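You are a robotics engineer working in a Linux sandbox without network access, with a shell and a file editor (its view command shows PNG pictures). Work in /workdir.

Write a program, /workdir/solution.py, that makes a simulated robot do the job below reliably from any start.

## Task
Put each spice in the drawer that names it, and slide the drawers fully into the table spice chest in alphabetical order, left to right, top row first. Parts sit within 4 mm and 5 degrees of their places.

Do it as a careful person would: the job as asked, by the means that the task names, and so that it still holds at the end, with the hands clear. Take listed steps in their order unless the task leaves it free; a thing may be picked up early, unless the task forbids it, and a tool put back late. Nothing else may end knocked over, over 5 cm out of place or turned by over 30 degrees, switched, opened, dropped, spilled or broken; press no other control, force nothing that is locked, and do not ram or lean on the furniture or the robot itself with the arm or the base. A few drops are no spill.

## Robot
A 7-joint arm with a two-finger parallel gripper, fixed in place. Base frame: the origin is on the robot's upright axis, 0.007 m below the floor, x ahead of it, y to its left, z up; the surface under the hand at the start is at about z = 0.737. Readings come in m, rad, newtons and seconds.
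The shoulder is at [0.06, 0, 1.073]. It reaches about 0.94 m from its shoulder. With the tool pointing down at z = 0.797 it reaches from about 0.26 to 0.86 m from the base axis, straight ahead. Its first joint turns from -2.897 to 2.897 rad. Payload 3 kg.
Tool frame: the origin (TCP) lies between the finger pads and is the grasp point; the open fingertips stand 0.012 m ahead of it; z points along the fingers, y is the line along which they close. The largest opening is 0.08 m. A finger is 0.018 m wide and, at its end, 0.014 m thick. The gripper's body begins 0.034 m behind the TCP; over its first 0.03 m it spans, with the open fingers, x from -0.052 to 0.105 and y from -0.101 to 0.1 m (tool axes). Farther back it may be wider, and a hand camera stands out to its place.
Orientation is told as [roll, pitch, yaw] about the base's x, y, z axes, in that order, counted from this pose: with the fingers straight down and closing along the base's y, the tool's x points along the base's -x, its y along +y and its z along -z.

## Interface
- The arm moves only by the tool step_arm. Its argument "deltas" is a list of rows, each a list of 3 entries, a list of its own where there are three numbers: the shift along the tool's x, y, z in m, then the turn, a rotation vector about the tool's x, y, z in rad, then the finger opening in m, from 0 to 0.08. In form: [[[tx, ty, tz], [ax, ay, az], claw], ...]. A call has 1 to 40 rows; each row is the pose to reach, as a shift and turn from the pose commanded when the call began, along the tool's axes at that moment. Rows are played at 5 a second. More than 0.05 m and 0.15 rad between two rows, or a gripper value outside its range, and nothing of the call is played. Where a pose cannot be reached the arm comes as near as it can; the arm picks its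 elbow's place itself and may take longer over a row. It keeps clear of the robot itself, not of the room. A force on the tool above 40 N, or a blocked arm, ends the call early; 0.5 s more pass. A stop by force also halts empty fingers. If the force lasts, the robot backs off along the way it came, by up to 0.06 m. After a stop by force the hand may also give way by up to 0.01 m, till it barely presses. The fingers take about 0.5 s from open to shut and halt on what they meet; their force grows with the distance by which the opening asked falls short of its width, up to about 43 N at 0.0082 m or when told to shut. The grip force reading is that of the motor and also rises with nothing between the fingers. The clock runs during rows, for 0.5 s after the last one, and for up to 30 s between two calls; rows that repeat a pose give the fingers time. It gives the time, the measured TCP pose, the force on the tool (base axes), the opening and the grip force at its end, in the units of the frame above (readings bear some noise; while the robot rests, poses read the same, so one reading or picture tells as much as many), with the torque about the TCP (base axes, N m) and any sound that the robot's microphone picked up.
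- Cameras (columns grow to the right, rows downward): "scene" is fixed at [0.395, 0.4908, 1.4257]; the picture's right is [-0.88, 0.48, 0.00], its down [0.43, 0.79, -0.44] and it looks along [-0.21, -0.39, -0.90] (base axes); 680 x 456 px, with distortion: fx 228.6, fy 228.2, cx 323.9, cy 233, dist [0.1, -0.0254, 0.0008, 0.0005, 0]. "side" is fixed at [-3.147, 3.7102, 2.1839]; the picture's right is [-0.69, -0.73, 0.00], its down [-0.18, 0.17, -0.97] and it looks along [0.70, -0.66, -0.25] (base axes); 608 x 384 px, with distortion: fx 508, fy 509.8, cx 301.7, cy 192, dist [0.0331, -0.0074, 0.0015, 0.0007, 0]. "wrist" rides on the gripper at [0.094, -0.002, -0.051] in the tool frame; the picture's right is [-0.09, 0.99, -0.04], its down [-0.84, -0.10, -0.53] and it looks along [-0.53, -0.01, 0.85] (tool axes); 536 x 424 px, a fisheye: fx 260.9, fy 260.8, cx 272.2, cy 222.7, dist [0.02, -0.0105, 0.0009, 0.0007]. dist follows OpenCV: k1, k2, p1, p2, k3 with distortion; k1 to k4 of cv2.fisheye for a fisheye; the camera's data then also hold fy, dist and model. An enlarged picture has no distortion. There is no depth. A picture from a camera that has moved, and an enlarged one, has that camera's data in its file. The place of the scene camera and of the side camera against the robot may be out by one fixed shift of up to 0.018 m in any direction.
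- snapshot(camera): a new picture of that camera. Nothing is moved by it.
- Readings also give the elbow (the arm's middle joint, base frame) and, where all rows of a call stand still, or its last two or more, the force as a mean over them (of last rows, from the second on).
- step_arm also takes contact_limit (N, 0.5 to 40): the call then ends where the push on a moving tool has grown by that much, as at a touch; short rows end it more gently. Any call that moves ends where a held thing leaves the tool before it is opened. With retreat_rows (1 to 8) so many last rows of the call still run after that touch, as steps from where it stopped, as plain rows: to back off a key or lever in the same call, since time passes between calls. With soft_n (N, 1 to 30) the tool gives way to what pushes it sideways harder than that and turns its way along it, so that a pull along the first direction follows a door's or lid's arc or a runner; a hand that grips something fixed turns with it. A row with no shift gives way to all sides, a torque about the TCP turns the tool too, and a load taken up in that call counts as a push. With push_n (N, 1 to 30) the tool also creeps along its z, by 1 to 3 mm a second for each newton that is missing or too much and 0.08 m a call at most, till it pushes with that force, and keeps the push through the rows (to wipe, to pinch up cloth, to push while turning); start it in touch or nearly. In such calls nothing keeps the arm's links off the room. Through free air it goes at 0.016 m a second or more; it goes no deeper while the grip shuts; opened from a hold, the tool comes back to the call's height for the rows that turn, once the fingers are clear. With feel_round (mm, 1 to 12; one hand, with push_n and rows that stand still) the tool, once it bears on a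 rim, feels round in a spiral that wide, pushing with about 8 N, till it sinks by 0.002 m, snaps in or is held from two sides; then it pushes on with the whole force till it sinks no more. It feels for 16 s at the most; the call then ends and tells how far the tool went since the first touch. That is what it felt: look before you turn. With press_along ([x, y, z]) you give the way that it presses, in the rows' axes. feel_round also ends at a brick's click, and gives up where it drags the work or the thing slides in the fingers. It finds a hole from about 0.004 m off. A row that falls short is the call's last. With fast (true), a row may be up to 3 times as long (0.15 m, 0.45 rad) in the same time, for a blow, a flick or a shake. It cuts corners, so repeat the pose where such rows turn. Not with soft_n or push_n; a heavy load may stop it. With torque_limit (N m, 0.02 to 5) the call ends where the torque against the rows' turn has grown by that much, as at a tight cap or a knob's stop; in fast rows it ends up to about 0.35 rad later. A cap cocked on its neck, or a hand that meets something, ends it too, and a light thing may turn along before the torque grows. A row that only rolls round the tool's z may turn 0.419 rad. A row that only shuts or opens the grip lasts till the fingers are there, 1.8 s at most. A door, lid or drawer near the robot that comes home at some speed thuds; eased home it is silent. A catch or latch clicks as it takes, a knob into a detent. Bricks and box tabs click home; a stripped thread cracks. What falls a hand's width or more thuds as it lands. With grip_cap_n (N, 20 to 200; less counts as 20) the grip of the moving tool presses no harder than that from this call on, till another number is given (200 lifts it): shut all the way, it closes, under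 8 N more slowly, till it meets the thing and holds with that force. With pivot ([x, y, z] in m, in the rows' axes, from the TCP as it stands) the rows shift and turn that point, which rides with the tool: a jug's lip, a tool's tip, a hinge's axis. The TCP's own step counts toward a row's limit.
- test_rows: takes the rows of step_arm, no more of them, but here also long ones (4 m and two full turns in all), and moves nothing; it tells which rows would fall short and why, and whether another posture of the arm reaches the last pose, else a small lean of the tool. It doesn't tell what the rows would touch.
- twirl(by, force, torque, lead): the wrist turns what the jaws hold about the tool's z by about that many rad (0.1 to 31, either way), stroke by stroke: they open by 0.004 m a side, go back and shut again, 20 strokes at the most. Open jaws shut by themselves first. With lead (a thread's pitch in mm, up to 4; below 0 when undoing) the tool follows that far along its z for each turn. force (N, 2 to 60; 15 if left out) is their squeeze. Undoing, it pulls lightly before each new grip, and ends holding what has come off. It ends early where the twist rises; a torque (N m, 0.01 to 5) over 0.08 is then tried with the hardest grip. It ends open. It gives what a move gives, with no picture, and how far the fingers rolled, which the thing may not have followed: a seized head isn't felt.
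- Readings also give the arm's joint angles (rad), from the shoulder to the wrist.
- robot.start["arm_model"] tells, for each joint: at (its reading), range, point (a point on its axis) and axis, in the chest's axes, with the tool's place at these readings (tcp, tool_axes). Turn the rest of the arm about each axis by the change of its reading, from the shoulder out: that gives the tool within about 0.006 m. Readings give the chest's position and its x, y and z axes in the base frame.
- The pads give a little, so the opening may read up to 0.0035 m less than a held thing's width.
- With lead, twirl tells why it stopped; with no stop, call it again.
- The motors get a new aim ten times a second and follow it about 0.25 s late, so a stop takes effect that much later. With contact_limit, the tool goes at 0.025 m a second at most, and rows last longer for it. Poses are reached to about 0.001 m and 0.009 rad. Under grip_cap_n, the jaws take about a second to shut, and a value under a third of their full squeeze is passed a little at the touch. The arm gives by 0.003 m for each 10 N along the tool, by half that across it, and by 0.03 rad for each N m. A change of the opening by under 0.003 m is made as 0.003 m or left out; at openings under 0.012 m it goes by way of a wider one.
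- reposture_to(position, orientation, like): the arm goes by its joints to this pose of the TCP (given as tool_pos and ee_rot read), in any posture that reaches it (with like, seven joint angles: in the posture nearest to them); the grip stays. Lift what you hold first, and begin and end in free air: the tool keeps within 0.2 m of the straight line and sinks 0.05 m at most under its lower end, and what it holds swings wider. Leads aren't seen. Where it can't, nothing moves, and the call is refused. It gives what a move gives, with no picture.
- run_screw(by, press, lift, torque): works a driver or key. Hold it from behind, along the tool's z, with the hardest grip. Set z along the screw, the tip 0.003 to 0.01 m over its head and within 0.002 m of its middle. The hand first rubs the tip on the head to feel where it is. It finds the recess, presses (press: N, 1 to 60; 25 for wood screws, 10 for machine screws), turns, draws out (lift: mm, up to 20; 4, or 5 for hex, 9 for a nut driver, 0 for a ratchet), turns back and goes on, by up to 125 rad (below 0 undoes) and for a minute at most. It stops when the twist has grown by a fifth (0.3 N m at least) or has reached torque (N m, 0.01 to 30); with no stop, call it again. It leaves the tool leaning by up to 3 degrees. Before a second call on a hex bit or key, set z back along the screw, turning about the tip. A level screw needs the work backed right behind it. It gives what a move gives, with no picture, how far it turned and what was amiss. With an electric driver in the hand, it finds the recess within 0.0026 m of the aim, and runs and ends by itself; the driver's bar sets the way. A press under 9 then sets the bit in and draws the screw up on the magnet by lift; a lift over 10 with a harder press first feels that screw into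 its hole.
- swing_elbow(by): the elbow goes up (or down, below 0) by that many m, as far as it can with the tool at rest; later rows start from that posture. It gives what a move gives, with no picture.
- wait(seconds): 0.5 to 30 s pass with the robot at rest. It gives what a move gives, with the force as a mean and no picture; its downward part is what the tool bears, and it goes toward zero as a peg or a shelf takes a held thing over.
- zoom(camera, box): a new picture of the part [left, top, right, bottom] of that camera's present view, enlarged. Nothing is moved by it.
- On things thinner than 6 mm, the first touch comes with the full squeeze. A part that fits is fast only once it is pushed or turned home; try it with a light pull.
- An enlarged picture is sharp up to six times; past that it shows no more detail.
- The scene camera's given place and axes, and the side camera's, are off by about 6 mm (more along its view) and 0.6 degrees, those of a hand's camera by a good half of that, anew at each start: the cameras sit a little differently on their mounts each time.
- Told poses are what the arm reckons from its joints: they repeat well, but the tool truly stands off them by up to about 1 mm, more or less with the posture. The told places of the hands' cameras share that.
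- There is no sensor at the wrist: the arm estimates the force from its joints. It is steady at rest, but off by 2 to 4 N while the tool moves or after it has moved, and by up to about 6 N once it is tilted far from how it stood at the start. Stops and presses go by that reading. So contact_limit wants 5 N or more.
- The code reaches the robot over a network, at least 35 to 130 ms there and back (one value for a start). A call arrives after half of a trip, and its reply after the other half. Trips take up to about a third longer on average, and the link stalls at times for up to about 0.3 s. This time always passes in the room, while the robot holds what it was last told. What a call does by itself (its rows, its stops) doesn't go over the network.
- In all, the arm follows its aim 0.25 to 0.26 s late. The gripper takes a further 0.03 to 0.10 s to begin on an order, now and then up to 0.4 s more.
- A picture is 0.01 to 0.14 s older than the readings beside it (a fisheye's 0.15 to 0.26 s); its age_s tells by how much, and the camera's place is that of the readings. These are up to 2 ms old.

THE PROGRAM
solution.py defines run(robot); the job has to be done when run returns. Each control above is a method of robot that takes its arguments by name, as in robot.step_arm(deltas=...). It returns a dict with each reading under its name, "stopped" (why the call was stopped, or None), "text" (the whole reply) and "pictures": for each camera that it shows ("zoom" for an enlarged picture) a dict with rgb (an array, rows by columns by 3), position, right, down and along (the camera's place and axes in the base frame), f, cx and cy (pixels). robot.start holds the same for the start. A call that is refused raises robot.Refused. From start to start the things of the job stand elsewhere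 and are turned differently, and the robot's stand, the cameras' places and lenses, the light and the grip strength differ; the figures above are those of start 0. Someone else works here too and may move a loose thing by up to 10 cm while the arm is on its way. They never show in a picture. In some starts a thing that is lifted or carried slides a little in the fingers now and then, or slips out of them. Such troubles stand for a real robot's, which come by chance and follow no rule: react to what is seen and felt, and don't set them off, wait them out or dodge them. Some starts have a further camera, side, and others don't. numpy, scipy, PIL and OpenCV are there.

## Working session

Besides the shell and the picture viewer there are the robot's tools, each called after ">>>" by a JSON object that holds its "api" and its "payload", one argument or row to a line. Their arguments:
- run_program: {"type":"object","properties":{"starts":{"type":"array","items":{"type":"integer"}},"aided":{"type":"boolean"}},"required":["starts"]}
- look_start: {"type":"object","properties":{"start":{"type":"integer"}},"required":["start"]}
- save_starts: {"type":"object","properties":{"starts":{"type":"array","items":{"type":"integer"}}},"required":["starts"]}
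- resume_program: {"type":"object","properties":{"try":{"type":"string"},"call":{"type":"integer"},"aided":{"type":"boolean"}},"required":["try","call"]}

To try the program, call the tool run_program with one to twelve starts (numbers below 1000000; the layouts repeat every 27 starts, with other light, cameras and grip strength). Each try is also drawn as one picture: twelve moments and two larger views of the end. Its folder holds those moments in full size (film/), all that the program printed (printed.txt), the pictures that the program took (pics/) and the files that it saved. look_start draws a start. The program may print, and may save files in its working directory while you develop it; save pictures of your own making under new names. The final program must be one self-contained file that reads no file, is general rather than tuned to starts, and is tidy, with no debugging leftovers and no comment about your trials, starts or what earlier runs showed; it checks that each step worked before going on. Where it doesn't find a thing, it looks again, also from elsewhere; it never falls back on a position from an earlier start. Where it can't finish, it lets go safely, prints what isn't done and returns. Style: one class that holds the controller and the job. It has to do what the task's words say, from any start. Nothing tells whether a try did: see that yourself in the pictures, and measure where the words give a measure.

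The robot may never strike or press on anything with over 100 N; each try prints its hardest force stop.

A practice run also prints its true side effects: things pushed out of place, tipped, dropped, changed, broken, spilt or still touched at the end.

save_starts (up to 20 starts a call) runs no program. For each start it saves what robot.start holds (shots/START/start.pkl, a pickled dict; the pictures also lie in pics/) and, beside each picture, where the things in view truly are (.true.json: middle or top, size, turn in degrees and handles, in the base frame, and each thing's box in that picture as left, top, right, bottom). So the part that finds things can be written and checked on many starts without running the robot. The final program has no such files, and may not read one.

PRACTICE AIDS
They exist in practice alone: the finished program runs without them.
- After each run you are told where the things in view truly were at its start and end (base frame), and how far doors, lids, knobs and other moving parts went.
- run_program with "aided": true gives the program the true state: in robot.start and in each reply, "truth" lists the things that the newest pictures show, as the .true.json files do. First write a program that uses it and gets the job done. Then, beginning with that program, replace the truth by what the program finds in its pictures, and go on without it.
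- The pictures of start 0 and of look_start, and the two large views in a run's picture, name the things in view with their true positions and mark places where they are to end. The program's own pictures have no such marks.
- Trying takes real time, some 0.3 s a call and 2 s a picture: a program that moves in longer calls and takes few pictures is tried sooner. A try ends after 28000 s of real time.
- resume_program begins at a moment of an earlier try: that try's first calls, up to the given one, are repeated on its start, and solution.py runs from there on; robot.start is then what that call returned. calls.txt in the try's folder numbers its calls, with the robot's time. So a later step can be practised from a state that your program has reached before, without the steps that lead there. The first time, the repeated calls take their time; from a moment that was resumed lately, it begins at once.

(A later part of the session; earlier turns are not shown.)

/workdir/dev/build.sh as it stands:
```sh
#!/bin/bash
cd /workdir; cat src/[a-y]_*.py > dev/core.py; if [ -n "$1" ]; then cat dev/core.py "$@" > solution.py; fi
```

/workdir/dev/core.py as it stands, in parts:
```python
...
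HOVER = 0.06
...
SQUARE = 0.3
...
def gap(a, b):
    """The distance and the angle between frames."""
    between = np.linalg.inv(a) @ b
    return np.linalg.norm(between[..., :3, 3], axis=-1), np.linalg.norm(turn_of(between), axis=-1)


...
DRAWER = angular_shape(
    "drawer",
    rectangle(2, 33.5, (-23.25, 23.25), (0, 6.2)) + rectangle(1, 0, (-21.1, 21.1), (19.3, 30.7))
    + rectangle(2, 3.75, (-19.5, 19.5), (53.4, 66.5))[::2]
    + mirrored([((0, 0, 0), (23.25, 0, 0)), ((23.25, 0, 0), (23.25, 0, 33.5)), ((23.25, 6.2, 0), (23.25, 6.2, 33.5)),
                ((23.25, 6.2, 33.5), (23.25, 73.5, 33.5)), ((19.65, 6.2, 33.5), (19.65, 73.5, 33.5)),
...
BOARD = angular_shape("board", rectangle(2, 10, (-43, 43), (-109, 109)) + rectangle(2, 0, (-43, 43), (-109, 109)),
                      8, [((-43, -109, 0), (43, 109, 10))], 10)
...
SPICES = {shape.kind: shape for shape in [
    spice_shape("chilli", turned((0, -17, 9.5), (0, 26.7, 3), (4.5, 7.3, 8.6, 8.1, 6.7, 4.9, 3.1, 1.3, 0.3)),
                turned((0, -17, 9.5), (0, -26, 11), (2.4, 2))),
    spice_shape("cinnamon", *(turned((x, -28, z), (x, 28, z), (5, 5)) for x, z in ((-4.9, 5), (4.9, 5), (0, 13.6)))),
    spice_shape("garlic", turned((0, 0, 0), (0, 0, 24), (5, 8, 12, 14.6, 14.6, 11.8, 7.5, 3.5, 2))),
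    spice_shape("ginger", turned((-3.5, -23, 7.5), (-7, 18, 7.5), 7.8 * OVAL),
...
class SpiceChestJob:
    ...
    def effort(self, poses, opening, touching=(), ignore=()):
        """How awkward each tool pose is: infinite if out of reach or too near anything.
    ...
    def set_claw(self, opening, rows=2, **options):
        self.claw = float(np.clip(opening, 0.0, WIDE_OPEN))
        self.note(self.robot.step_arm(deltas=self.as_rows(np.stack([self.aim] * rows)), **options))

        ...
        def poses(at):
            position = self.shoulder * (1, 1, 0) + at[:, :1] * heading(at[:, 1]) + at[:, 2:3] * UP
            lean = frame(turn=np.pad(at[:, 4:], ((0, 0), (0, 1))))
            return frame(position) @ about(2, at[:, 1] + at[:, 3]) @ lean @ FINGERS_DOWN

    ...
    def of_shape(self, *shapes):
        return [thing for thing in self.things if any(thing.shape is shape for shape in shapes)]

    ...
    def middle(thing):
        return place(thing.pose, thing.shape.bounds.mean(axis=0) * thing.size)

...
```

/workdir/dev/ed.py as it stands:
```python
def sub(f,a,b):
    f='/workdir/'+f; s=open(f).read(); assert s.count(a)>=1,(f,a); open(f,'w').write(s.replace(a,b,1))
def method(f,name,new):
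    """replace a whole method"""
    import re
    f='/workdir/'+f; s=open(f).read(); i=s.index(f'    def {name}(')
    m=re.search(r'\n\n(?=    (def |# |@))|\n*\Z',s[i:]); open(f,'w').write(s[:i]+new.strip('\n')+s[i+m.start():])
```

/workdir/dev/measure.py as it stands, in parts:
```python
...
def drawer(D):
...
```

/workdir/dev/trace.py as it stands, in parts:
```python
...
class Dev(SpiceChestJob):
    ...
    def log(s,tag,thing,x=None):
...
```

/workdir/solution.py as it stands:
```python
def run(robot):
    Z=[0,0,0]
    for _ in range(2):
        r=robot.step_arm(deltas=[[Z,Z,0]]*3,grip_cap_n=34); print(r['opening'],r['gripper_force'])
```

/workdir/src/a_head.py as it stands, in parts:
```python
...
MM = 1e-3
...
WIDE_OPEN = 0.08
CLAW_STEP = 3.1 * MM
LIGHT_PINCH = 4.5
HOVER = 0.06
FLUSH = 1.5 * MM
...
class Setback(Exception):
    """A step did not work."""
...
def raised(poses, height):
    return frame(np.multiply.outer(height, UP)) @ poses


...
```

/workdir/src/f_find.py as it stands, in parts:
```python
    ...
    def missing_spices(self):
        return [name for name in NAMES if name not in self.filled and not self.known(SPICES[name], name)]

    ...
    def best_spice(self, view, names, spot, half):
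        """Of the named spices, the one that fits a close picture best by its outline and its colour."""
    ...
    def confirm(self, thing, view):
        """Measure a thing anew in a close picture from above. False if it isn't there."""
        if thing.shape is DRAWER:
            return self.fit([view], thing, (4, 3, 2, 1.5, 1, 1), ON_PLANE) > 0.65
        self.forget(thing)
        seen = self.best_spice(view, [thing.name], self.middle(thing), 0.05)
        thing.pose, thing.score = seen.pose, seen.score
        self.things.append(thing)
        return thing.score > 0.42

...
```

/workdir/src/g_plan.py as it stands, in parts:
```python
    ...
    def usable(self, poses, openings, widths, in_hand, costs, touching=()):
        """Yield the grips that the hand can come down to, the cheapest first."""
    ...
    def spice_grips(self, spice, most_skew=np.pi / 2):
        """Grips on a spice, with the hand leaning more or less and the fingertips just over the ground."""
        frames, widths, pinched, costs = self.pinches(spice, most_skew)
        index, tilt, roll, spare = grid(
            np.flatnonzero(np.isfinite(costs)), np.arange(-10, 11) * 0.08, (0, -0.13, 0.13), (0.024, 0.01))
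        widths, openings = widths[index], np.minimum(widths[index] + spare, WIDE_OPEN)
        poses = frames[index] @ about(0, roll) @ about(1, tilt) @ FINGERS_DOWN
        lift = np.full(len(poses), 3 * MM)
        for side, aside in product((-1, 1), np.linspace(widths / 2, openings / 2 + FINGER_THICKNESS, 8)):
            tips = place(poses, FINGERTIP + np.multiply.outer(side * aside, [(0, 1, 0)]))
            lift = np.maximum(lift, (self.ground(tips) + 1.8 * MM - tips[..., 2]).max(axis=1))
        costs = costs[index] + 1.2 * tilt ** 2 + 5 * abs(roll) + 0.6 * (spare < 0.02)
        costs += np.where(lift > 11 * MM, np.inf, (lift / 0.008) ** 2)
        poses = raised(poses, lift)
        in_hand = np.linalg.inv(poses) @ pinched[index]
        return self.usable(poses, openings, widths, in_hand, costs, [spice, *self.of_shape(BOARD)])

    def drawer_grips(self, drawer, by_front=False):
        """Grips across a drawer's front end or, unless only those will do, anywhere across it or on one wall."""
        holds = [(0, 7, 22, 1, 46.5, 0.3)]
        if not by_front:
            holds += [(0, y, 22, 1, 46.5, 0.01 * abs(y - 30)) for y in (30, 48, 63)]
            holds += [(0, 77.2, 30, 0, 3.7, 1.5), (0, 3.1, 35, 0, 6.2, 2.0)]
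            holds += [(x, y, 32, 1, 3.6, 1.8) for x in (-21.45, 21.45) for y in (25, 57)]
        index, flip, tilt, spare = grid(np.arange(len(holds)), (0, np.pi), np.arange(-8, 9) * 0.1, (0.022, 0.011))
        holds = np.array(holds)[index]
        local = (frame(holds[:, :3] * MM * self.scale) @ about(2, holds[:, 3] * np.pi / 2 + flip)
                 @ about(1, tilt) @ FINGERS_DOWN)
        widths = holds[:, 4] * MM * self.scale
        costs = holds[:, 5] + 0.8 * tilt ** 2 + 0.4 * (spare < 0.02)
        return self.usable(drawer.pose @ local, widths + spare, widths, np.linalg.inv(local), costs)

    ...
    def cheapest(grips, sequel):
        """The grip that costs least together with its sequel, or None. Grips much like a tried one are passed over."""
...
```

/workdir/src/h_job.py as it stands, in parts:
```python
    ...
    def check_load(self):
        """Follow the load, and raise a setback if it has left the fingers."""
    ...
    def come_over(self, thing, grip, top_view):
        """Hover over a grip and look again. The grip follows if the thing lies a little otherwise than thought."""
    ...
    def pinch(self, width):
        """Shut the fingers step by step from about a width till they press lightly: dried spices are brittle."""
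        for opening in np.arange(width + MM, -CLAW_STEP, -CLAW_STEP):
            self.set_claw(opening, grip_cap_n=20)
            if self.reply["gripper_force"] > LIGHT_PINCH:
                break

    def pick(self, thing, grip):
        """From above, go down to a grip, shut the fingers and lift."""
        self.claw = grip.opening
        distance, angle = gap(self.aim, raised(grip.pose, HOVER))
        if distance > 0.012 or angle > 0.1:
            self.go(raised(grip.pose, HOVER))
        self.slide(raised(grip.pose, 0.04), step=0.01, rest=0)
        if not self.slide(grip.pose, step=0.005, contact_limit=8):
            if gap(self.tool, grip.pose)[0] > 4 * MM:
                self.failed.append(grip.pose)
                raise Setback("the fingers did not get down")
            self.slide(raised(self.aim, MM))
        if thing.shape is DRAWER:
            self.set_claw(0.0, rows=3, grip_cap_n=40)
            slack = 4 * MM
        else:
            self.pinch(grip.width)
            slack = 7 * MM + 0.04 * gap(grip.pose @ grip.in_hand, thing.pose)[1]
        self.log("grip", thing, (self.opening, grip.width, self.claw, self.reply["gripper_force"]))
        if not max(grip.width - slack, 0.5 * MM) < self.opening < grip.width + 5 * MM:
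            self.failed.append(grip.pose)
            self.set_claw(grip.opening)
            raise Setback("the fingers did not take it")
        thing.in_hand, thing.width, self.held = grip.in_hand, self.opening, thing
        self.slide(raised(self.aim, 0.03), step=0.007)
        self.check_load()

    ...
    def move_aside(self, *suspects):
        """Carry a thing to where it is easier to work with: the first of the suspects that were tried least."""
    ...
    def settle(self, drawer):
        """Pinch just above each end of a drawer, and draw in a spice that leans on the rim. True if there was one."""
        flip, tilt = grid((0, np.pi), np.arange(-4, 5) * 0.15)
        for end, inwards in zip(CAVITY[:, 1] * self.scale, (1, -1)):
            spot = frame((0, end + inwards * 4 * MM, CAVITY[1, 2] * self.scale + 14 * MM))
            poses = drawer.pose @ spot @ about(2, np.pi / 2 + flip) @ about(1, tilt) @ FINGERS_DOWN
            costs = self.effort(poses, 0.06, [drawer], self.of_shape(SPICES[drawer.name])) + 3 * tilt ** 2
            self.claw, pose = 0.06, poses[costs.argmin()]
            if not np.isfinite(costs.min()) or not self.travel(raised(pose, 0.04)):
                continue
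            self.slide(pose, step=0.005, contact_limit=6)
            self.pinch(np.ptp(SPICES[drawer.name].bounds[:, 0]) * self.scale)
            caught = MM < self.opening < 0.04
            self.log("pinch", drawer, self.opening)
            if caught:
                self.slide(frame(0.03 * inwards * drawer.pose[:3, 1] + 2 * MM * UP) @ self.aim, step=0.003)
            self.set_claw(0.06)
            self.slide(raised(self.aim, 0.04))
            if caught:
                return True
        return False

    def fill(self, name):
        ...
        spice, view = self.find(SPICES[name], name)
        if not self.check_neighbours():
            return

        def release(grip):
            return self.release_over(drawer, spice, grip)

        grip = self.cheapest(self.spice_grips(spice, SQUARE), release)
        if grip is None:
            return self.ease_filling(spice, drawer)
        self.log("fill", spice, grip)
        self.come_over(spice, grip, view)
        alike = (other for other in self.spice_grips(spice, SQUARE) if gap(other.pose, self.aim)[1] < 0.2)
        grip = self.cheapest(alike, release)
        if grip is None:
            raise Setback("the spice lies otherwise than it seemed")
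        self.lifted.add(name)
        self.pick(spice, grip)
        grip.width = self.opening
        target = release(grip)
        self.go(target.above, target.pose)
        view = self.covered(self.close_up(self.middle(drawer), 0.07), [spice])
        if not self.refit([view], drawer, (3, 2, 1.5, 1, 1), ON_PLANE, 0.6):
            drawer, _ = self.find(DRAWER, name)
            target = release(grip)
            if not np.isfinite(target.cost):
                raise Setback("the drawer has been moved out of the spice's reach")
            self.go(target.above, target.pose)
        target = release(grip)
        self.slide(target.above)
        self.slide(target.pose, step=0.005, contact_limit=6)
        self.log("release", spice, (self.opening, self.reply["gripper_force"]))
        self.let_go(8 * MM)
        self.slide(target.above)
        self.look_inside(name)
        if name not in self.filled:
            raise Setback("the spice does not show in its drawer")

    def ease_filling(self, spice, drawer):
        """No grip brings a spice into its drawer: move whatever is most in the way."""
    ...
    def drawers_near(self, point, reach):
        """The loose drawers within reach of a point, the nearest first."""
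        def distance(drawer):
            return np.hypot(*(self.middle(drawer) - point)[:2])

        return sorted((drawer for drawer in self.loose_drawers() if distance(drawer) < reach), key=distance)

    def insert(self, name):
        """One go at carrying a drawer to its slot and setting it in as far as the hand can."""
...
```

```bash
cd /workdir && python - <<'EOF'
import sys; sys.path.insert(0,'dev')
from ed import *
method('src/h_job.py','pinch','''    def pinch(self, shape, by_ends=False):
        """Shut the fingers gently on a spice; on the brittle cinnamon only a little way under its width."""
        width = np.ptp(shape.bounds, axis=0)[int(by_ends)] * self.scale
        self.set_claw(width - 4.3 * MM if shape.kind == "cinnamon" else 0.0, rows=3, grip_cap_n=20)
''')
sub('src/h_job.py','self.pinch(grip.width)','self.pinch(thing.shape, by_ends=abs(grip.in_hand[1, 1]) > 0.7)')
sub('src/h_job.py','if not max(grip.width - slack, 0.5 * MM) < self.opening < grip.width + 5 * MM:','if not max(grip.width - slack, self.claw + 0.5 * MM) < self.opening < grip.width + 4 * MM:')
sub('src/h_job.py','''            self.pinch(np.ptp(SPICES[drawer.name].bounds[:, 0]) * self.scale)
            caught = MM < self.opening < 0.04''','''            self.pinch(SPICES[drawer.name])
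            caught = self.claw + 1.5 * MM < self.opening < 0.04 and self.reply["gripper_force"] > 2''')
sub('src/a_head.py','CLAW_STEP = 3.1 * MM\nLIGHT_PINCH = 4.5\n','')
sub('src/f_find.py','''        seen = self.best_spice(view, [thing.name], self.middle(thing), 0.05)''','''        seen = self.best_spice(view, {thing.name, *self.missing_spices()}, self.middle(thing), 0.05)''')
sub('src/f_find.py','''        return thing.score > 0.42''','''        return seen.name == thing.name and seen.score > 0.42''')
EOF
dev/build.sh dev/trace.py; awk '$1>100 && $1<720' runs/029_start46/log.txt | grep -v -E "spice [a-z]+  (-|0\.[012])" | cut -c1-170 | head -70
```

```text
101 hover chilli  0.8195 err[ 0.6 -3.7  3.3] yaw-0.1 tilt4.2/9 age0 
105   ! step_arm stopped in row 2: the held thing left the tool 0.0144 [] [-0.6 -2.5  0.9] [ 0.47  1.03 -0.02  1.32  0.02  0.79 -0.46]
105 grip chilli  [0.0144, 0.0176, 0.0155, 34.6] err[-0.1 -4.3  3.3] yaw-1.1 tilt4.2/9 age0 
106 SETBACK it slipped out of the fingers
206 SETBACK the chilli is nowhere to be seen
210 inside None  [-0.1237, 0.3367, 0.0097] err[  63.5  -39.6 -166.4] yaw137.0 tilt0.0/10 age0 
220 pinch chilli D 0.0 err[-0.8 -0.   0.4] yaw-0.1 tilt0.0/0 age0 
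233 pinch chilli D 0.0 err[-0.8 -0.   0.4] yaw-0.1 tilt0.0/0 age0 
268 spice chilli  0.7607 err[ 0.2 -3.3  1.7] yaw179.2 tilt0.0/176 age0 
272 fill chilli  cost4.3+1.7 lean0.15 q7 -2.9 r0.59 w20 out0 err[ 0.  -3.2  1.7] yaw179.3 tilt0.0/176 age0 
275 hover chilli  0.7274 err[-0.2 -4.4  3.6] yaw179.6 tilt6.4/176 age0 
279 grip chilli  [0.0197, 0.0199, 0.0178, 7.7] err[ 1.6 -3.3  4.5] yaw167.6 tilt6.4/175 age0 
284 refit chilli D 0.0421 err[ 30.  -32.9 -78.6] yaw-177.7 tilt0.0/8 age0 
347 SETBACK the chilli drawer is nowhere to be seen
390 inside None  [-0.1458, 0.4051, 0.0098] err[ 16.1 -36.2   5.6] yaw76.2 tilt0.0/135 age0 
400 pinch chilli D 0.0 err[-0.   0.3  0.4] yaw-0.2 tilt0.0/0 age0 
412 pinch chilli D 0.0 err[-0.   0.3  0.4] yaw-0.2 tilt0.0/0 age0 
418 fill chilli  cost6.3+1.8 lean0.08 q7 -1.7 r0.48 w55 out0 err[-0.6 -3.8  1.7] yaw-177.1 tilt0.0/135 age0 
421 hover chilli  0.8244 err[-0.5 -4.1  1.8] yaw-178.1 tilt12.2/135 age0 
428 grip chilli  [0.0461, 0.0551, 0.0437, 9.9] err[-1.2 -0.6  1.4] yaw-178.1 tilt12.2/135 age0 
429 SETBACK the fingers did not take it
433 inside None  [-0.1441, 0.4128, 0.0098] err[ 12.1 -37.3   5.6] yaw76.9 tilt0.0/135 age0 
443 pinch chilli D 0.0 err[-0.   0.   0.4] yaw-0.2 tilt0.0/0 age0 
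455 pinch chilli D 0.0 err[-0.   0.   0.4] yaw-0.2 tilt0.0/0 age0 
461 fill chilli  cost6.3+1.9 lean0.08 q7 1.4 r0.48 w55 out0 err[-1.3 -3.2  1.7] yaw-177.0 tilt0.0/135 age0 
464 hover chilli  0.2669 err[-1.2 -3.1  4.4] yaw-177.1 tilt11.8/135 age0 
464 SETBACK it is not where it was
468 inside None  [0.095, 0.3797, 0.0071] err[-44.2  24.6   5.6] yaw-170.9 tilt0.0/135 age0 
478 pinch chilli D 0.0 err[-0.7 -0.3  0.4] yaw-0.2 tilt0.0/0 age0 
490 pinch chilli D 0.0 err[-0.7 -0.3  0.4] yaw-0.2 tilt0.0/0 age0 
496 fill chilli  cost6.2+1.7 lean0.13 q7 -0.2 r0.49 w17 out0 err[-1.3 -3.2  1.7] yaw-176.9 tilt0.0/135 age0 
499 hover chilli  0.8011 err[-1.3 -3.7  1.8] yaw-176.8 tilt5.5/135 age0 
499 SETBACK the spice lies otherwise than it seemed
503 inside None  [0.032, 0.4128, 0.0046] err[-39.8  28.4   5.6] yaw-168.5 tilt0.0/135 age0 
513 pinch chilli D 0.0 err[ 0.1 -0.2  0.4] yaw0.1 tilt0.0/0 age0 
525 pinch chilli D 0.0 err[ 0.1 -0.2  0.4] yaw0.1 tilt0.0/0 age0 
531 fill chilli  cost7.3+1.7 lean0.13 q7 -0.5 r0.49 w20 out0 err[-1.1 -3.1  1.7] yaw-176.9 tilt0.0/135 age0 
534 hover chilli  0.8101 err[-1.2 -3.8  1.5] yaw-176.9 tilt6.3/135 age0 
534 SETBACK the spice lies otherwise than it seemed
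538 inside None  [-0.1436, 0.4117, 0.0098] err[ 11.7 -37.8   5.6] yaw77.3 tilt0.0/135 age0 
548 pinch chilli D 0.0 err[ 0.3 -0.2  0.4] yaw-0.2 tilt0.0/0 age0 
560 pinch chilli D 0.0 err[ 0.3 -0.2  0.4] yaw-0.2 tilt0.0/0 age0 
566 fill chilli  cost7.4+1.7 lean0.13 q7 -0.5 r0.49 w20 out0 err[-1.1 -3.   1.7] yaw-176.9 tilt0.0/135 age0 
569 hover chilli  0.7844 err[-1.3 -3.8  1.6] yaw-176.9 tilt5.5/135 age0 
569 SETBACK the spice lies otherwise than it seemed
573 inside None  [0.0427, 0.4097, 0.006] err[-39.7  27.5   5.6] yaw-167.8 tilt0.0/135 age0 
583 pinch chilli D 0.0 err[ 0.1 -0.2  0.4] yaw-0.2 tilt0.0/0 age0 
595 pinch chilli D 0.0 err[ 0.1 -0.2  0.4] yaw-0.2 tilt0.0/0 age0 
601 fill chilli  cost7.3+1.7 lean0.13 q7 -0.5 r0.49 w20 out0 err[-1.3 -3.   1.7] yaw-176.9 tilt0.0/135 age0 
604 hover chilli  0.7882 err[-1.3 -3.7  1.3] yaw-176.9 tilt7.3/135 age0 
604 SETBACK the spice lies otherwise than it seemed
609 fill cinnamon  cost1.6+1.8 lean0.00 q7 -2.0 r0.77 w20 out0 err[ 0.8 -0.1  0.7] yaw179.7 tilt0.0/0 age0 
612 hover cinnamon  0.8566 err[ 0.4 -0.6  1.3] yaw179.7 tilt2.9/0 age0 
616 grip cinnamon  [0.0197, 0.0205, 0.0184, 6.0] err[-0.5 -0.3  1.3] yaw179.7 tilt2.9/0 age0 
620 refit cinnamon D 0.9268 err[-0.  -0.3  0.4] yaw-0.5 tilt0.0/0 age0 
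622 release cinnamon  [0.0197, 6.1] err[ 1.8 -1.  41. ] yaw179.5 tilt2.8/0 age0 
627 inside None  [0.7037, 1.1415, 0.0062] err[0.8 0.4 0.6] yaw-179.9 tilt0.0/0 age0 
631 fill garlic  cost0.6+1.7 lean0.00 q7 -0.7 r0.52 w30 out0 err[-0.4  1.6  0.5] yaw-153.3 tilt0.0/0 age0 
634 hover garlic  0.7543 err[-0.4  1.3  1.2] yaw-150.9 tilt3.4/0 age0 
638 grip garlic  [0.03, 0.03, 0.0279, 7.8] err[-0.3 -0.1  1.1] yaw-150.9 tilt3.4/0 age0 
642 refit garlic D 0.8705 err[-0.3 -0.3  0.4] yaw0.6 tilt0.0/0 age0 
644 release garlic  [0.03, 8.0] err[-0.1 -2.  40. ] yaw-172.6 tilt3.1/0 age0 
649 inside None  [0.6388, 1.4982, 0.0199] err[0.9 1.5 0.4] yaw-126.8 tilt0.0/0 age0 
653 fill ginger  cost2.2+1.9 lean0.00 q7 -3.3 r0.78 w31 out0 err[0.9 0.6 0.9] yaw-0.4 tilt0.0/0 age0 
656 hover ginger  0.7165 err[1.1 0.5 0.5] yaw-0.1 tilt3.7/0 age0 
663 grip ginger  [0.0235, 0.0309, 0.0195, 18.0] err[-0.8 -3.2  0.8] yaw17.9 tilt3.7/0 age0 
668 refit ginger D 0.9048 err[-0.2 -0.4  0.4] yaw0.2 tilt0.0/0 age0 
670 release ginger  [0.0235, 17.9] err[ 3.3 -3.4 41.2] yaw2.2 tilt3.5/0 age0 
675 inside None  [0.411, 1.3772, 0.0045] err[1.6 0.3 0.8] yaw1.8 tilt0.0/0 age0 
689 pinch ginger D 0.0 err[-0.1 -0.8  0.4] yaw0.3 tilt0.0/0 age0 
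```

```bash
cd /workdir && python - <<'EOF'
import sys; sys.path.insert(0,'dev')
from ed import *
method('src/g_plan.py','usable','''    def usable(self, thing, poses, openings, widths, in_hand, costs):
        """Yield the grips that the hand can come down to and shut on the thing alone, the cheapest first."""
        touching = [] if thing.shape is DRAWER else [thing, *self.of_shape(BOARD)]
        stages = [(0.0, openings, touching, 1.0), (0.0, widths, [thing, *touching], 1e-3),
                  (0.02, openings, touching, 1e-3), (0.04, openings, touching, 1e-3), (HOVER, openings, touching, 0.3)]
        unchecked, checked = np.argsort(costs)[:np.isfinite(costs).sum()], []
        while len(unchecked):
            batch, unchecked = unchecked[:250], unchecked[250:]
            for height, spans, may_touch, weight in stages:
                if len(batch):
                    costs[batch] += weight * self.effort(raised(poses[batch], height), spans[batch], may_touch)
                    batch = batch[np.isfinite(costs[batch])]
            checked = sorted([*checked, *batch], key=costs.item)
            while checked and costs[checked[0]] <= costs[unchecked[:1]].min(initial=np.inf):
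                k = checked.pop(0)
                yield SimpleNamespace(
                    pose=poses[k], opening=openings[k], width=widths[k], in_hand=in_hand[k], cost=costs[k])
''')
sub('src/g_plan.py','return self.usable(poses, openings, widths, in_hand, costs, [spice, *self.of_shape(BOARD)])','return self.usable(spice, poses, openings, widths, in_hand, costs)')
sub('src/g_plan.py','return self.usable(drawer.pose @ local,','return self.usable(drawer, drawer.pose @ local,')
sub('src/h_job.py','''        if grip is None:
            return self.ease_filling(spice, drawer)
        self.log("fill", spice, grip)
        self.come_over(spice, grip, view)
        alike = (other for other in self.spice_grips(spice, SQUARE) if gap(other.pose, self.aim)[1] < 0.2)
        grip = self.cheapest(alike, release)
        if grip is None:
            raise Setback("the spice lies otherwise than it seemed")
''','''        crowding = [other for other in self.drawers_near(self.middle(spice), 0.075)
                    if not self.moves[DRAWER.kind, other.name]]
        if crowding and (grip is None or grip.cost > 5):
            return self.move_aside(*crowding)
        if grip:
            self.log("fill", spice, grip)
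            self.come_over(spice, grip, view)
            alike = (other for other in self.spice_grips(spice, SQUARE) if gap(other.pose, self.aim)[1] < 0.2)
            grip = self.cheapest(alike, release)
        if grip is None:
            return self.ease_filling(spice, drawer)
''')
sub('src/h_job.py','self.log("release", spice, (self.opening, self.reply["gripper_force"]))','self.log("release", spice, self.check_load())')
EOF
dev/build.sh dev/trace.py; python -c "import solution"
```

```text
(no output)
```

>>> {"api": "run_program", "payload": {
  "starts": [45,46,47,48,50,51,52],
  "aided": true
}}

```text
start 45: the program ran to its end; ended at 943 s after 579 calls; force stops 0; side effects: none; picture: runs/036_start45/film.png
truly, at the start (base frame, m): chilli spice drawer middle [0.613, -0.202, 0.755], turned -83.0 degrees; dried chilli middle [0.744, 0.468, 0.754], turned 123.0 degrees; cinnamon spice drawer middle [0.605, -0.111, 0.755], turned -77.0 degrees; cinnamon bundle middle [0.633, 0.071, 0.747], turned -36.0 degrees; garlic spice drawer middle [0.487, 0.364, 0.755], turned 85.0 degrees; small garlic bulb middle [0.842, 0.04, 0.748], turned -137.0 degrees; ginger spice drawer middle [0.485, 0.109, 0.755], turned -153.0 degrees; ginger root middle [0.542, 0.612, 0.745], turned -141.0 degrees; nutmeg spice drawer middle [0.537, 0.528, 0.755], turned 88.0 degrees; large nutmeg middle [0.649, 0.596, 0.747], turned 99.0 degrees; turmeric spice drawer middle [0.531, 0.28, 0.755], turned 148.0 degrees; turmeric finger middle [0.622, 0.161, 0.745], turned 141.0 degrees; table spice chest middle [0.727, 0.184, 0.8], turned -81.0 degrees
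truly, at the end (base frame, m): chilli spice drawer middle [0.707, 0.24, 0.833], turned -81.0 degrees; cinnamon spice drawer middle [0.716, 0.183, 0.833], turned -81.0 degrees; garlic spice drawer middle [0.725, 0.124, 0.833], turned -81.0 degrees; ginger spice drawer middle [0.707, 0.24, 0.788], turned -81.0 degrees; nutmeg spice drawer middle [0.716, 0.182, 0.788], turned -81.0 degrees; turmeric spice drawer middle [0.724, 0.126, 0.788], turned -81.0 degrees; table spice chest middle [0.727, 0.184, 0.8], turned -81.0 degrees
cpu 88 MB 298

start 46: the program ran to its end; ended at 861 s after 535 calls; force stops 0; side effects: none; picture: runs/036_start46/film.png
truly, at the start (base frame, m): chilli spice drawer middle [0.602, -0.116, 0.739], turned -112.0 degrees; dried chilli middle [0.712, 0.317, 0.738], turned 142.0 degrees; cinnamon spice drawer middle [0.564, -0.256, 0.739], turned 27.0 degrees; cinnamon bundle middle [0.821, -0.134, 0.731], turned -163.0 degrees; garlic spice drawer middle [0.565, 0.378, 0.739], turned 88.0 degrees; small garlic bulb middle [0.58, -0.015, 0.734], turned -169.0 degrees; ginger spice drawer middle [0.592, 0.135, 0.739], turned 101.0 degrees; ginger root middle [0.823, 0.181, 0.729], turned -49.0 degrees; nutmeg spice drawer middle [0.66, -0.44, 0.739], turned -87.0 degrees; large nutmeg middle [0.645, 0.026, 0.731], turned 42.0 degrees; turmeric spice drawer middle [0.462, 0.2, 0.739], turned -91.0 degrees; turmeric finger middle [0.744, -0.354, 0.729], turned -80.0 degrees
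truly, at the end (base frame, m): chilli spice drawer middle [0.713, 0.085, 0.815], turned -72.0 degrees; cinnamon spice drawer middle [0.73, 0.031, 0.815], turned -72.0 degrees; garlic spice drawer middle [0.748, -0.023, 0.815], turned -72.0 degrees; ginger spice drawer middle [0.713, 0.085, 0.771], turned -72.0 degrees; nutmeg spice drawer middle [0.731, 0.03, 0.771], turned -72.0 degrees; turmeric spice drawer middle [0.748, -0.024, 0.771], turned -72.0 degrees; table spice chest middle [0.74, 0.034, 0.783], turned -72.0 degrees
cpu 87 MB 297

start 47: the program ran to its end; ended at 980 s after 605 calls; force stops 0; side effects: none; picture: runs/036_start47/film.png
truly, at the start (base frame, m): chilli spice drawer middle [0.59, -0.331, 0.747], turned -104.0 degrees; dried chilli middle [0.774, 0.325, 0.748], turned -167.0 degrees; cinnamon spice drawer middle [0.595, -0.221, 0.747], turned 84.0 degrees; cinnamon bundle middle [0.798, -0.19, 0.745], turned 69.0 degrees; garlic spice drawer middle [0.46, 0.494, 0.747], turned 127.0 degrees; small garlic bulb middle [0.712, -0.35, 0.743], turned -34.0 degrees; ginger spice drawer middle [0.507, 0.3, 0.747], turned 20.0 degrees; ginger root middle [0.845, 0.387, 0.738], turned 45.0 degrees; nutmeg spice drawer middle [0.617, 0.139, 0.747], turned 178.0 degrees; large nutmeg middle [0.823, 0.205, 0.74], turned 105.0 degrees; turmeric spice drawer middle [0.512, -0.02, 0.747], turned 159.0 degrees; turmeric finger middle [0.573, -0.413, 0.738], turned 122.0 degrees
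truly, at the end (base frame, m): chilli spice drawer middle [0.721, 0.096, 0.822], turned -89.0 degrees; cinnamon spice drawer middle [0.722, 0.041, 0.822], turned -89.0 degrees; garlic spice drawer middle [0.723, -0.015, 0.822], turned -89.0 degrees; ginger spice drawer middle [0.721, 0.095, 0.779], turned -89.0 degrees; nutmeg spice drawer middle [0.722, 0.04, 0.779], turned -89.0 degrees; turmeric spice drawer middle [0.723, -0.016, 0.779], turned -89.0 degrees; table spice chest middle [0.733, 0.04, 0.791], turned -89.0 degrees
cpu 95 MB 305

start 48: the program ran to its end; ended at 880 s after 509 calls; force stops 0; side effects: none; picture: runs/036_start48/film.png
truly, at the start (base frame, m): chilli spice drawer middle [0.405, 0.274, 0.747], turned 66.0 degrees; dried chilli middle [0.769, 0.317, 0.748], turned -137.0 degrees; cinnamon spice drawer middle [0.49, 0.089, 0.747], turned 99.0 degrees; cinnamon bundle middle [0.613, -0.28, 0.74], turned 95.0 degrees; garlic spice drawer middle [0.495, -0.167, 0.747], turned -23.0 degrees; small garlic bulb middle [0.498, -0.317, 0.743], turned 146.0 degrees; ginger spice drawer middle [0.678, -0.388, 0.747], turned -87.0 degrees; ginger root middle [0.826, 0.422, 0.738], turned 104.0 degrees; nutmeg spice drawer middle [0.513, 0.544, 0.747], turned 1.0 degrees; large nutmeg middle [0.644, 0.508, 0.74], turned -56.0 degrees; turmeric spice drawer middle [0.614, 0.211, 0.747], turned 106.0 degrees; turmeric finger middle [0.804, -0.215, 0.738], turned -7.0 degrees; table spice chest middle [0.695, 0.075, 0.79], turned -137.0 degrees; beech spice board middle [0.716, -0.177, 0.736], turned 96.0 degrees
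truly, at the end (base frame, m): chilli spice drawer middle [0.728, 0.119, 0.821], turned -137.0 degrees; cinnamon spice drawer middle [0.688, 0.083, 0.821], turned -137.0 degrees; garlic spice drawer middle [0.647, 0.046, 0.821], turned -137.0 degrees; ginger spice drawer middle [0.729, 0.12, 0.779], turned -137.0 degrees; nutmeg spice drawer middle [0.688, 0.083, 0.779], turned -137.0 degrees; turmeric spice drawer middle [0.648, 0.046, 0.779], turned -137.0 degrees; table spice chest middle [0.695, 0.075, 0.79], turned -137.0 degrees
cpu 86 MB 297

start 50: the program ran to its end; ended at 1101 s after 679 calls; force stops 0; side effects: none; picture: runs/036_start50/film.png
truly, at the start (base frame, m): chilli spice drawer middle [0.57, 0.263, 0.75], turned 78.0 degrees; dried chilli middle [0.708, 0.208, 0.749], turned 140.0 degrees; cinnamon spice drawer middle [0.569, -0.304, 0.75], turned -122.0 degrees; cinnamon bundle middle [0.609, -0.085, 0.742], turned -173.0 degrees; garlic spice drawer middle [0.487, 0.126, 0.75], turned 147.0 degrees; small garlic bulb middle [0.474, -0.206, 0.746], turned -21.0 degrees; ginger spice drawer middle [0.653, -0.519, 0.75], turned -52.0 degrees; ginger root middle [0.863, 0.011, 0.74], turned 17.0 degrees; nutmeg spice drawer middle [0.612, 0.431, 0.75], turned -113.0 degrees; large nutmeg middle [0.555, -0.031, 0.742], turned 136.0 degrees; turmeric spice drawer middle [0.591, -0.196, 0.75], turned 96.0 degrees; turmeric finger middle [0.555, -0.115, 0.74], turned 52.0 degrees; table spice chest middle [0.71, -0.027, 0.796], turned -90.0 degrees
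truly, at the end (base frame, m): chilli spice drawer middle [0.699, 0.032, 0.828], turned -90.0 degrees; cinnamon spice drawer middle [0.699, -0.028, 0.828], turned -90.0 degrees; garlic spice drawer middle [0.699, -0.085, 0.828], turned -90.0 degrees; ginger spice drawer middle [0.699, 0.03, 0.784], turned -90.0 degrees; nutmeg spice drawer middle [0.699, -0.028, 0.784], turned -90.0 degrees; turmeric spice drawer middle [0.699, -0.086, 0.784], turned -90.0 degrees; table spice chest middle [0.71, -0.027, 0.796], turned -90.0 degrees
cpu 93 MB 315

start 51: the program ran to its end; ended at 815 s after 490 calls; force stops 0; side effects: none; picture: runs/036_start51/film.png
truly, at the start (base frame, m): 
truly, at the end (base frame, m): chilli spice drawer middle [0.736, 0.113, 0.819], turned -144.0 degrees; cinnamon spice drawer middle [0.691, 0.081, 0.819], turned -144.0 degrees; garlic spice drawer middle [0.646, 0.049, 0.819], turned -144.0 degrees; ginger spice drawer middle [0.737, 0.114, 0.777], turned -144.0 degrees; nutmeg spice drawer middle [0.692, 0.081, 0.777], turned -144.0 degrees; turmeric spice drawer middle [0.646, 0.049, 0.777], turned -144.0 degrees; table spice chest middle [0.697, 0.073, 0.788], turned -144.0 degrees
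cpu 91 MB 300

start 52: the program ran to its end; ended at 854 s after 517 calls; force stops 0; side effects: none; picture: runs/036_start52/film.png
truly, at the start (base frame, m): chilli spice drawer middle [0.546, -0.188, 0.741], turned 150.0 degrees; dried chilli middle [0.74, 0.276, 0.741], turned -61.0 degrees; cinnamon spice drawer middle [0.538, 0.116, 0.741], turned 162.0 degrees; cinnamon bundle middle [0.76, -0.093, 0.733], turned -74.0 degrees; garlic spice drawer middle [0.608, 0.22, 0.741], turned 42.0 degrees; small garlic bulb middle [0.641, -0.322, 0.739], turned 37.0 degrees; ginger spice drawer middle [0.486, -0.01, 0.741], turned 79.0 degrees; ginger root middle [0.751, 0.463, 0.731], turned 159.0 degrees; nutmeg spice drawer middle [0.511, 0.455, 0.741], turned 125.0 degrees; large nutmeg middle [0.758, 0.222, 0.744], turned 126.0 degrees; turmeric spice drawer middle [0.44, -0.281, 0.741], turned -176.0 degrees; turmeric finger middle [0.792, -0.211, 0.731], turned 41.0 degrees; beech spice board middle [0.684, -0.201, 0.729], turned -90.0 degrees
truly, at the end (base frame, m): chilli spice drawer middle [0.666, 0.104, 0.816], turned -65.0 degrees; cinnamon spice drawer middle [0.69, 0.053, 0.816], turned -65.0 degrees; garlic spice drawer middle [0.714, 0.003, 0.816], turned -65.0 degrees; ginger spice drawer middle [0.666, 0.104, 0.773], turned -65.0 degrees; nutmeg spice drawer middle [0.69, 0.053, 0.773], turned -65.0 degrees; turmeric spice drawer middle [0.714, 0.003, 0.773], turned -65.0 degrees; table spice chest middle [0.7, 0.058, 0.785], turned -65.0 degrees
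cpu 90 MB 298
```

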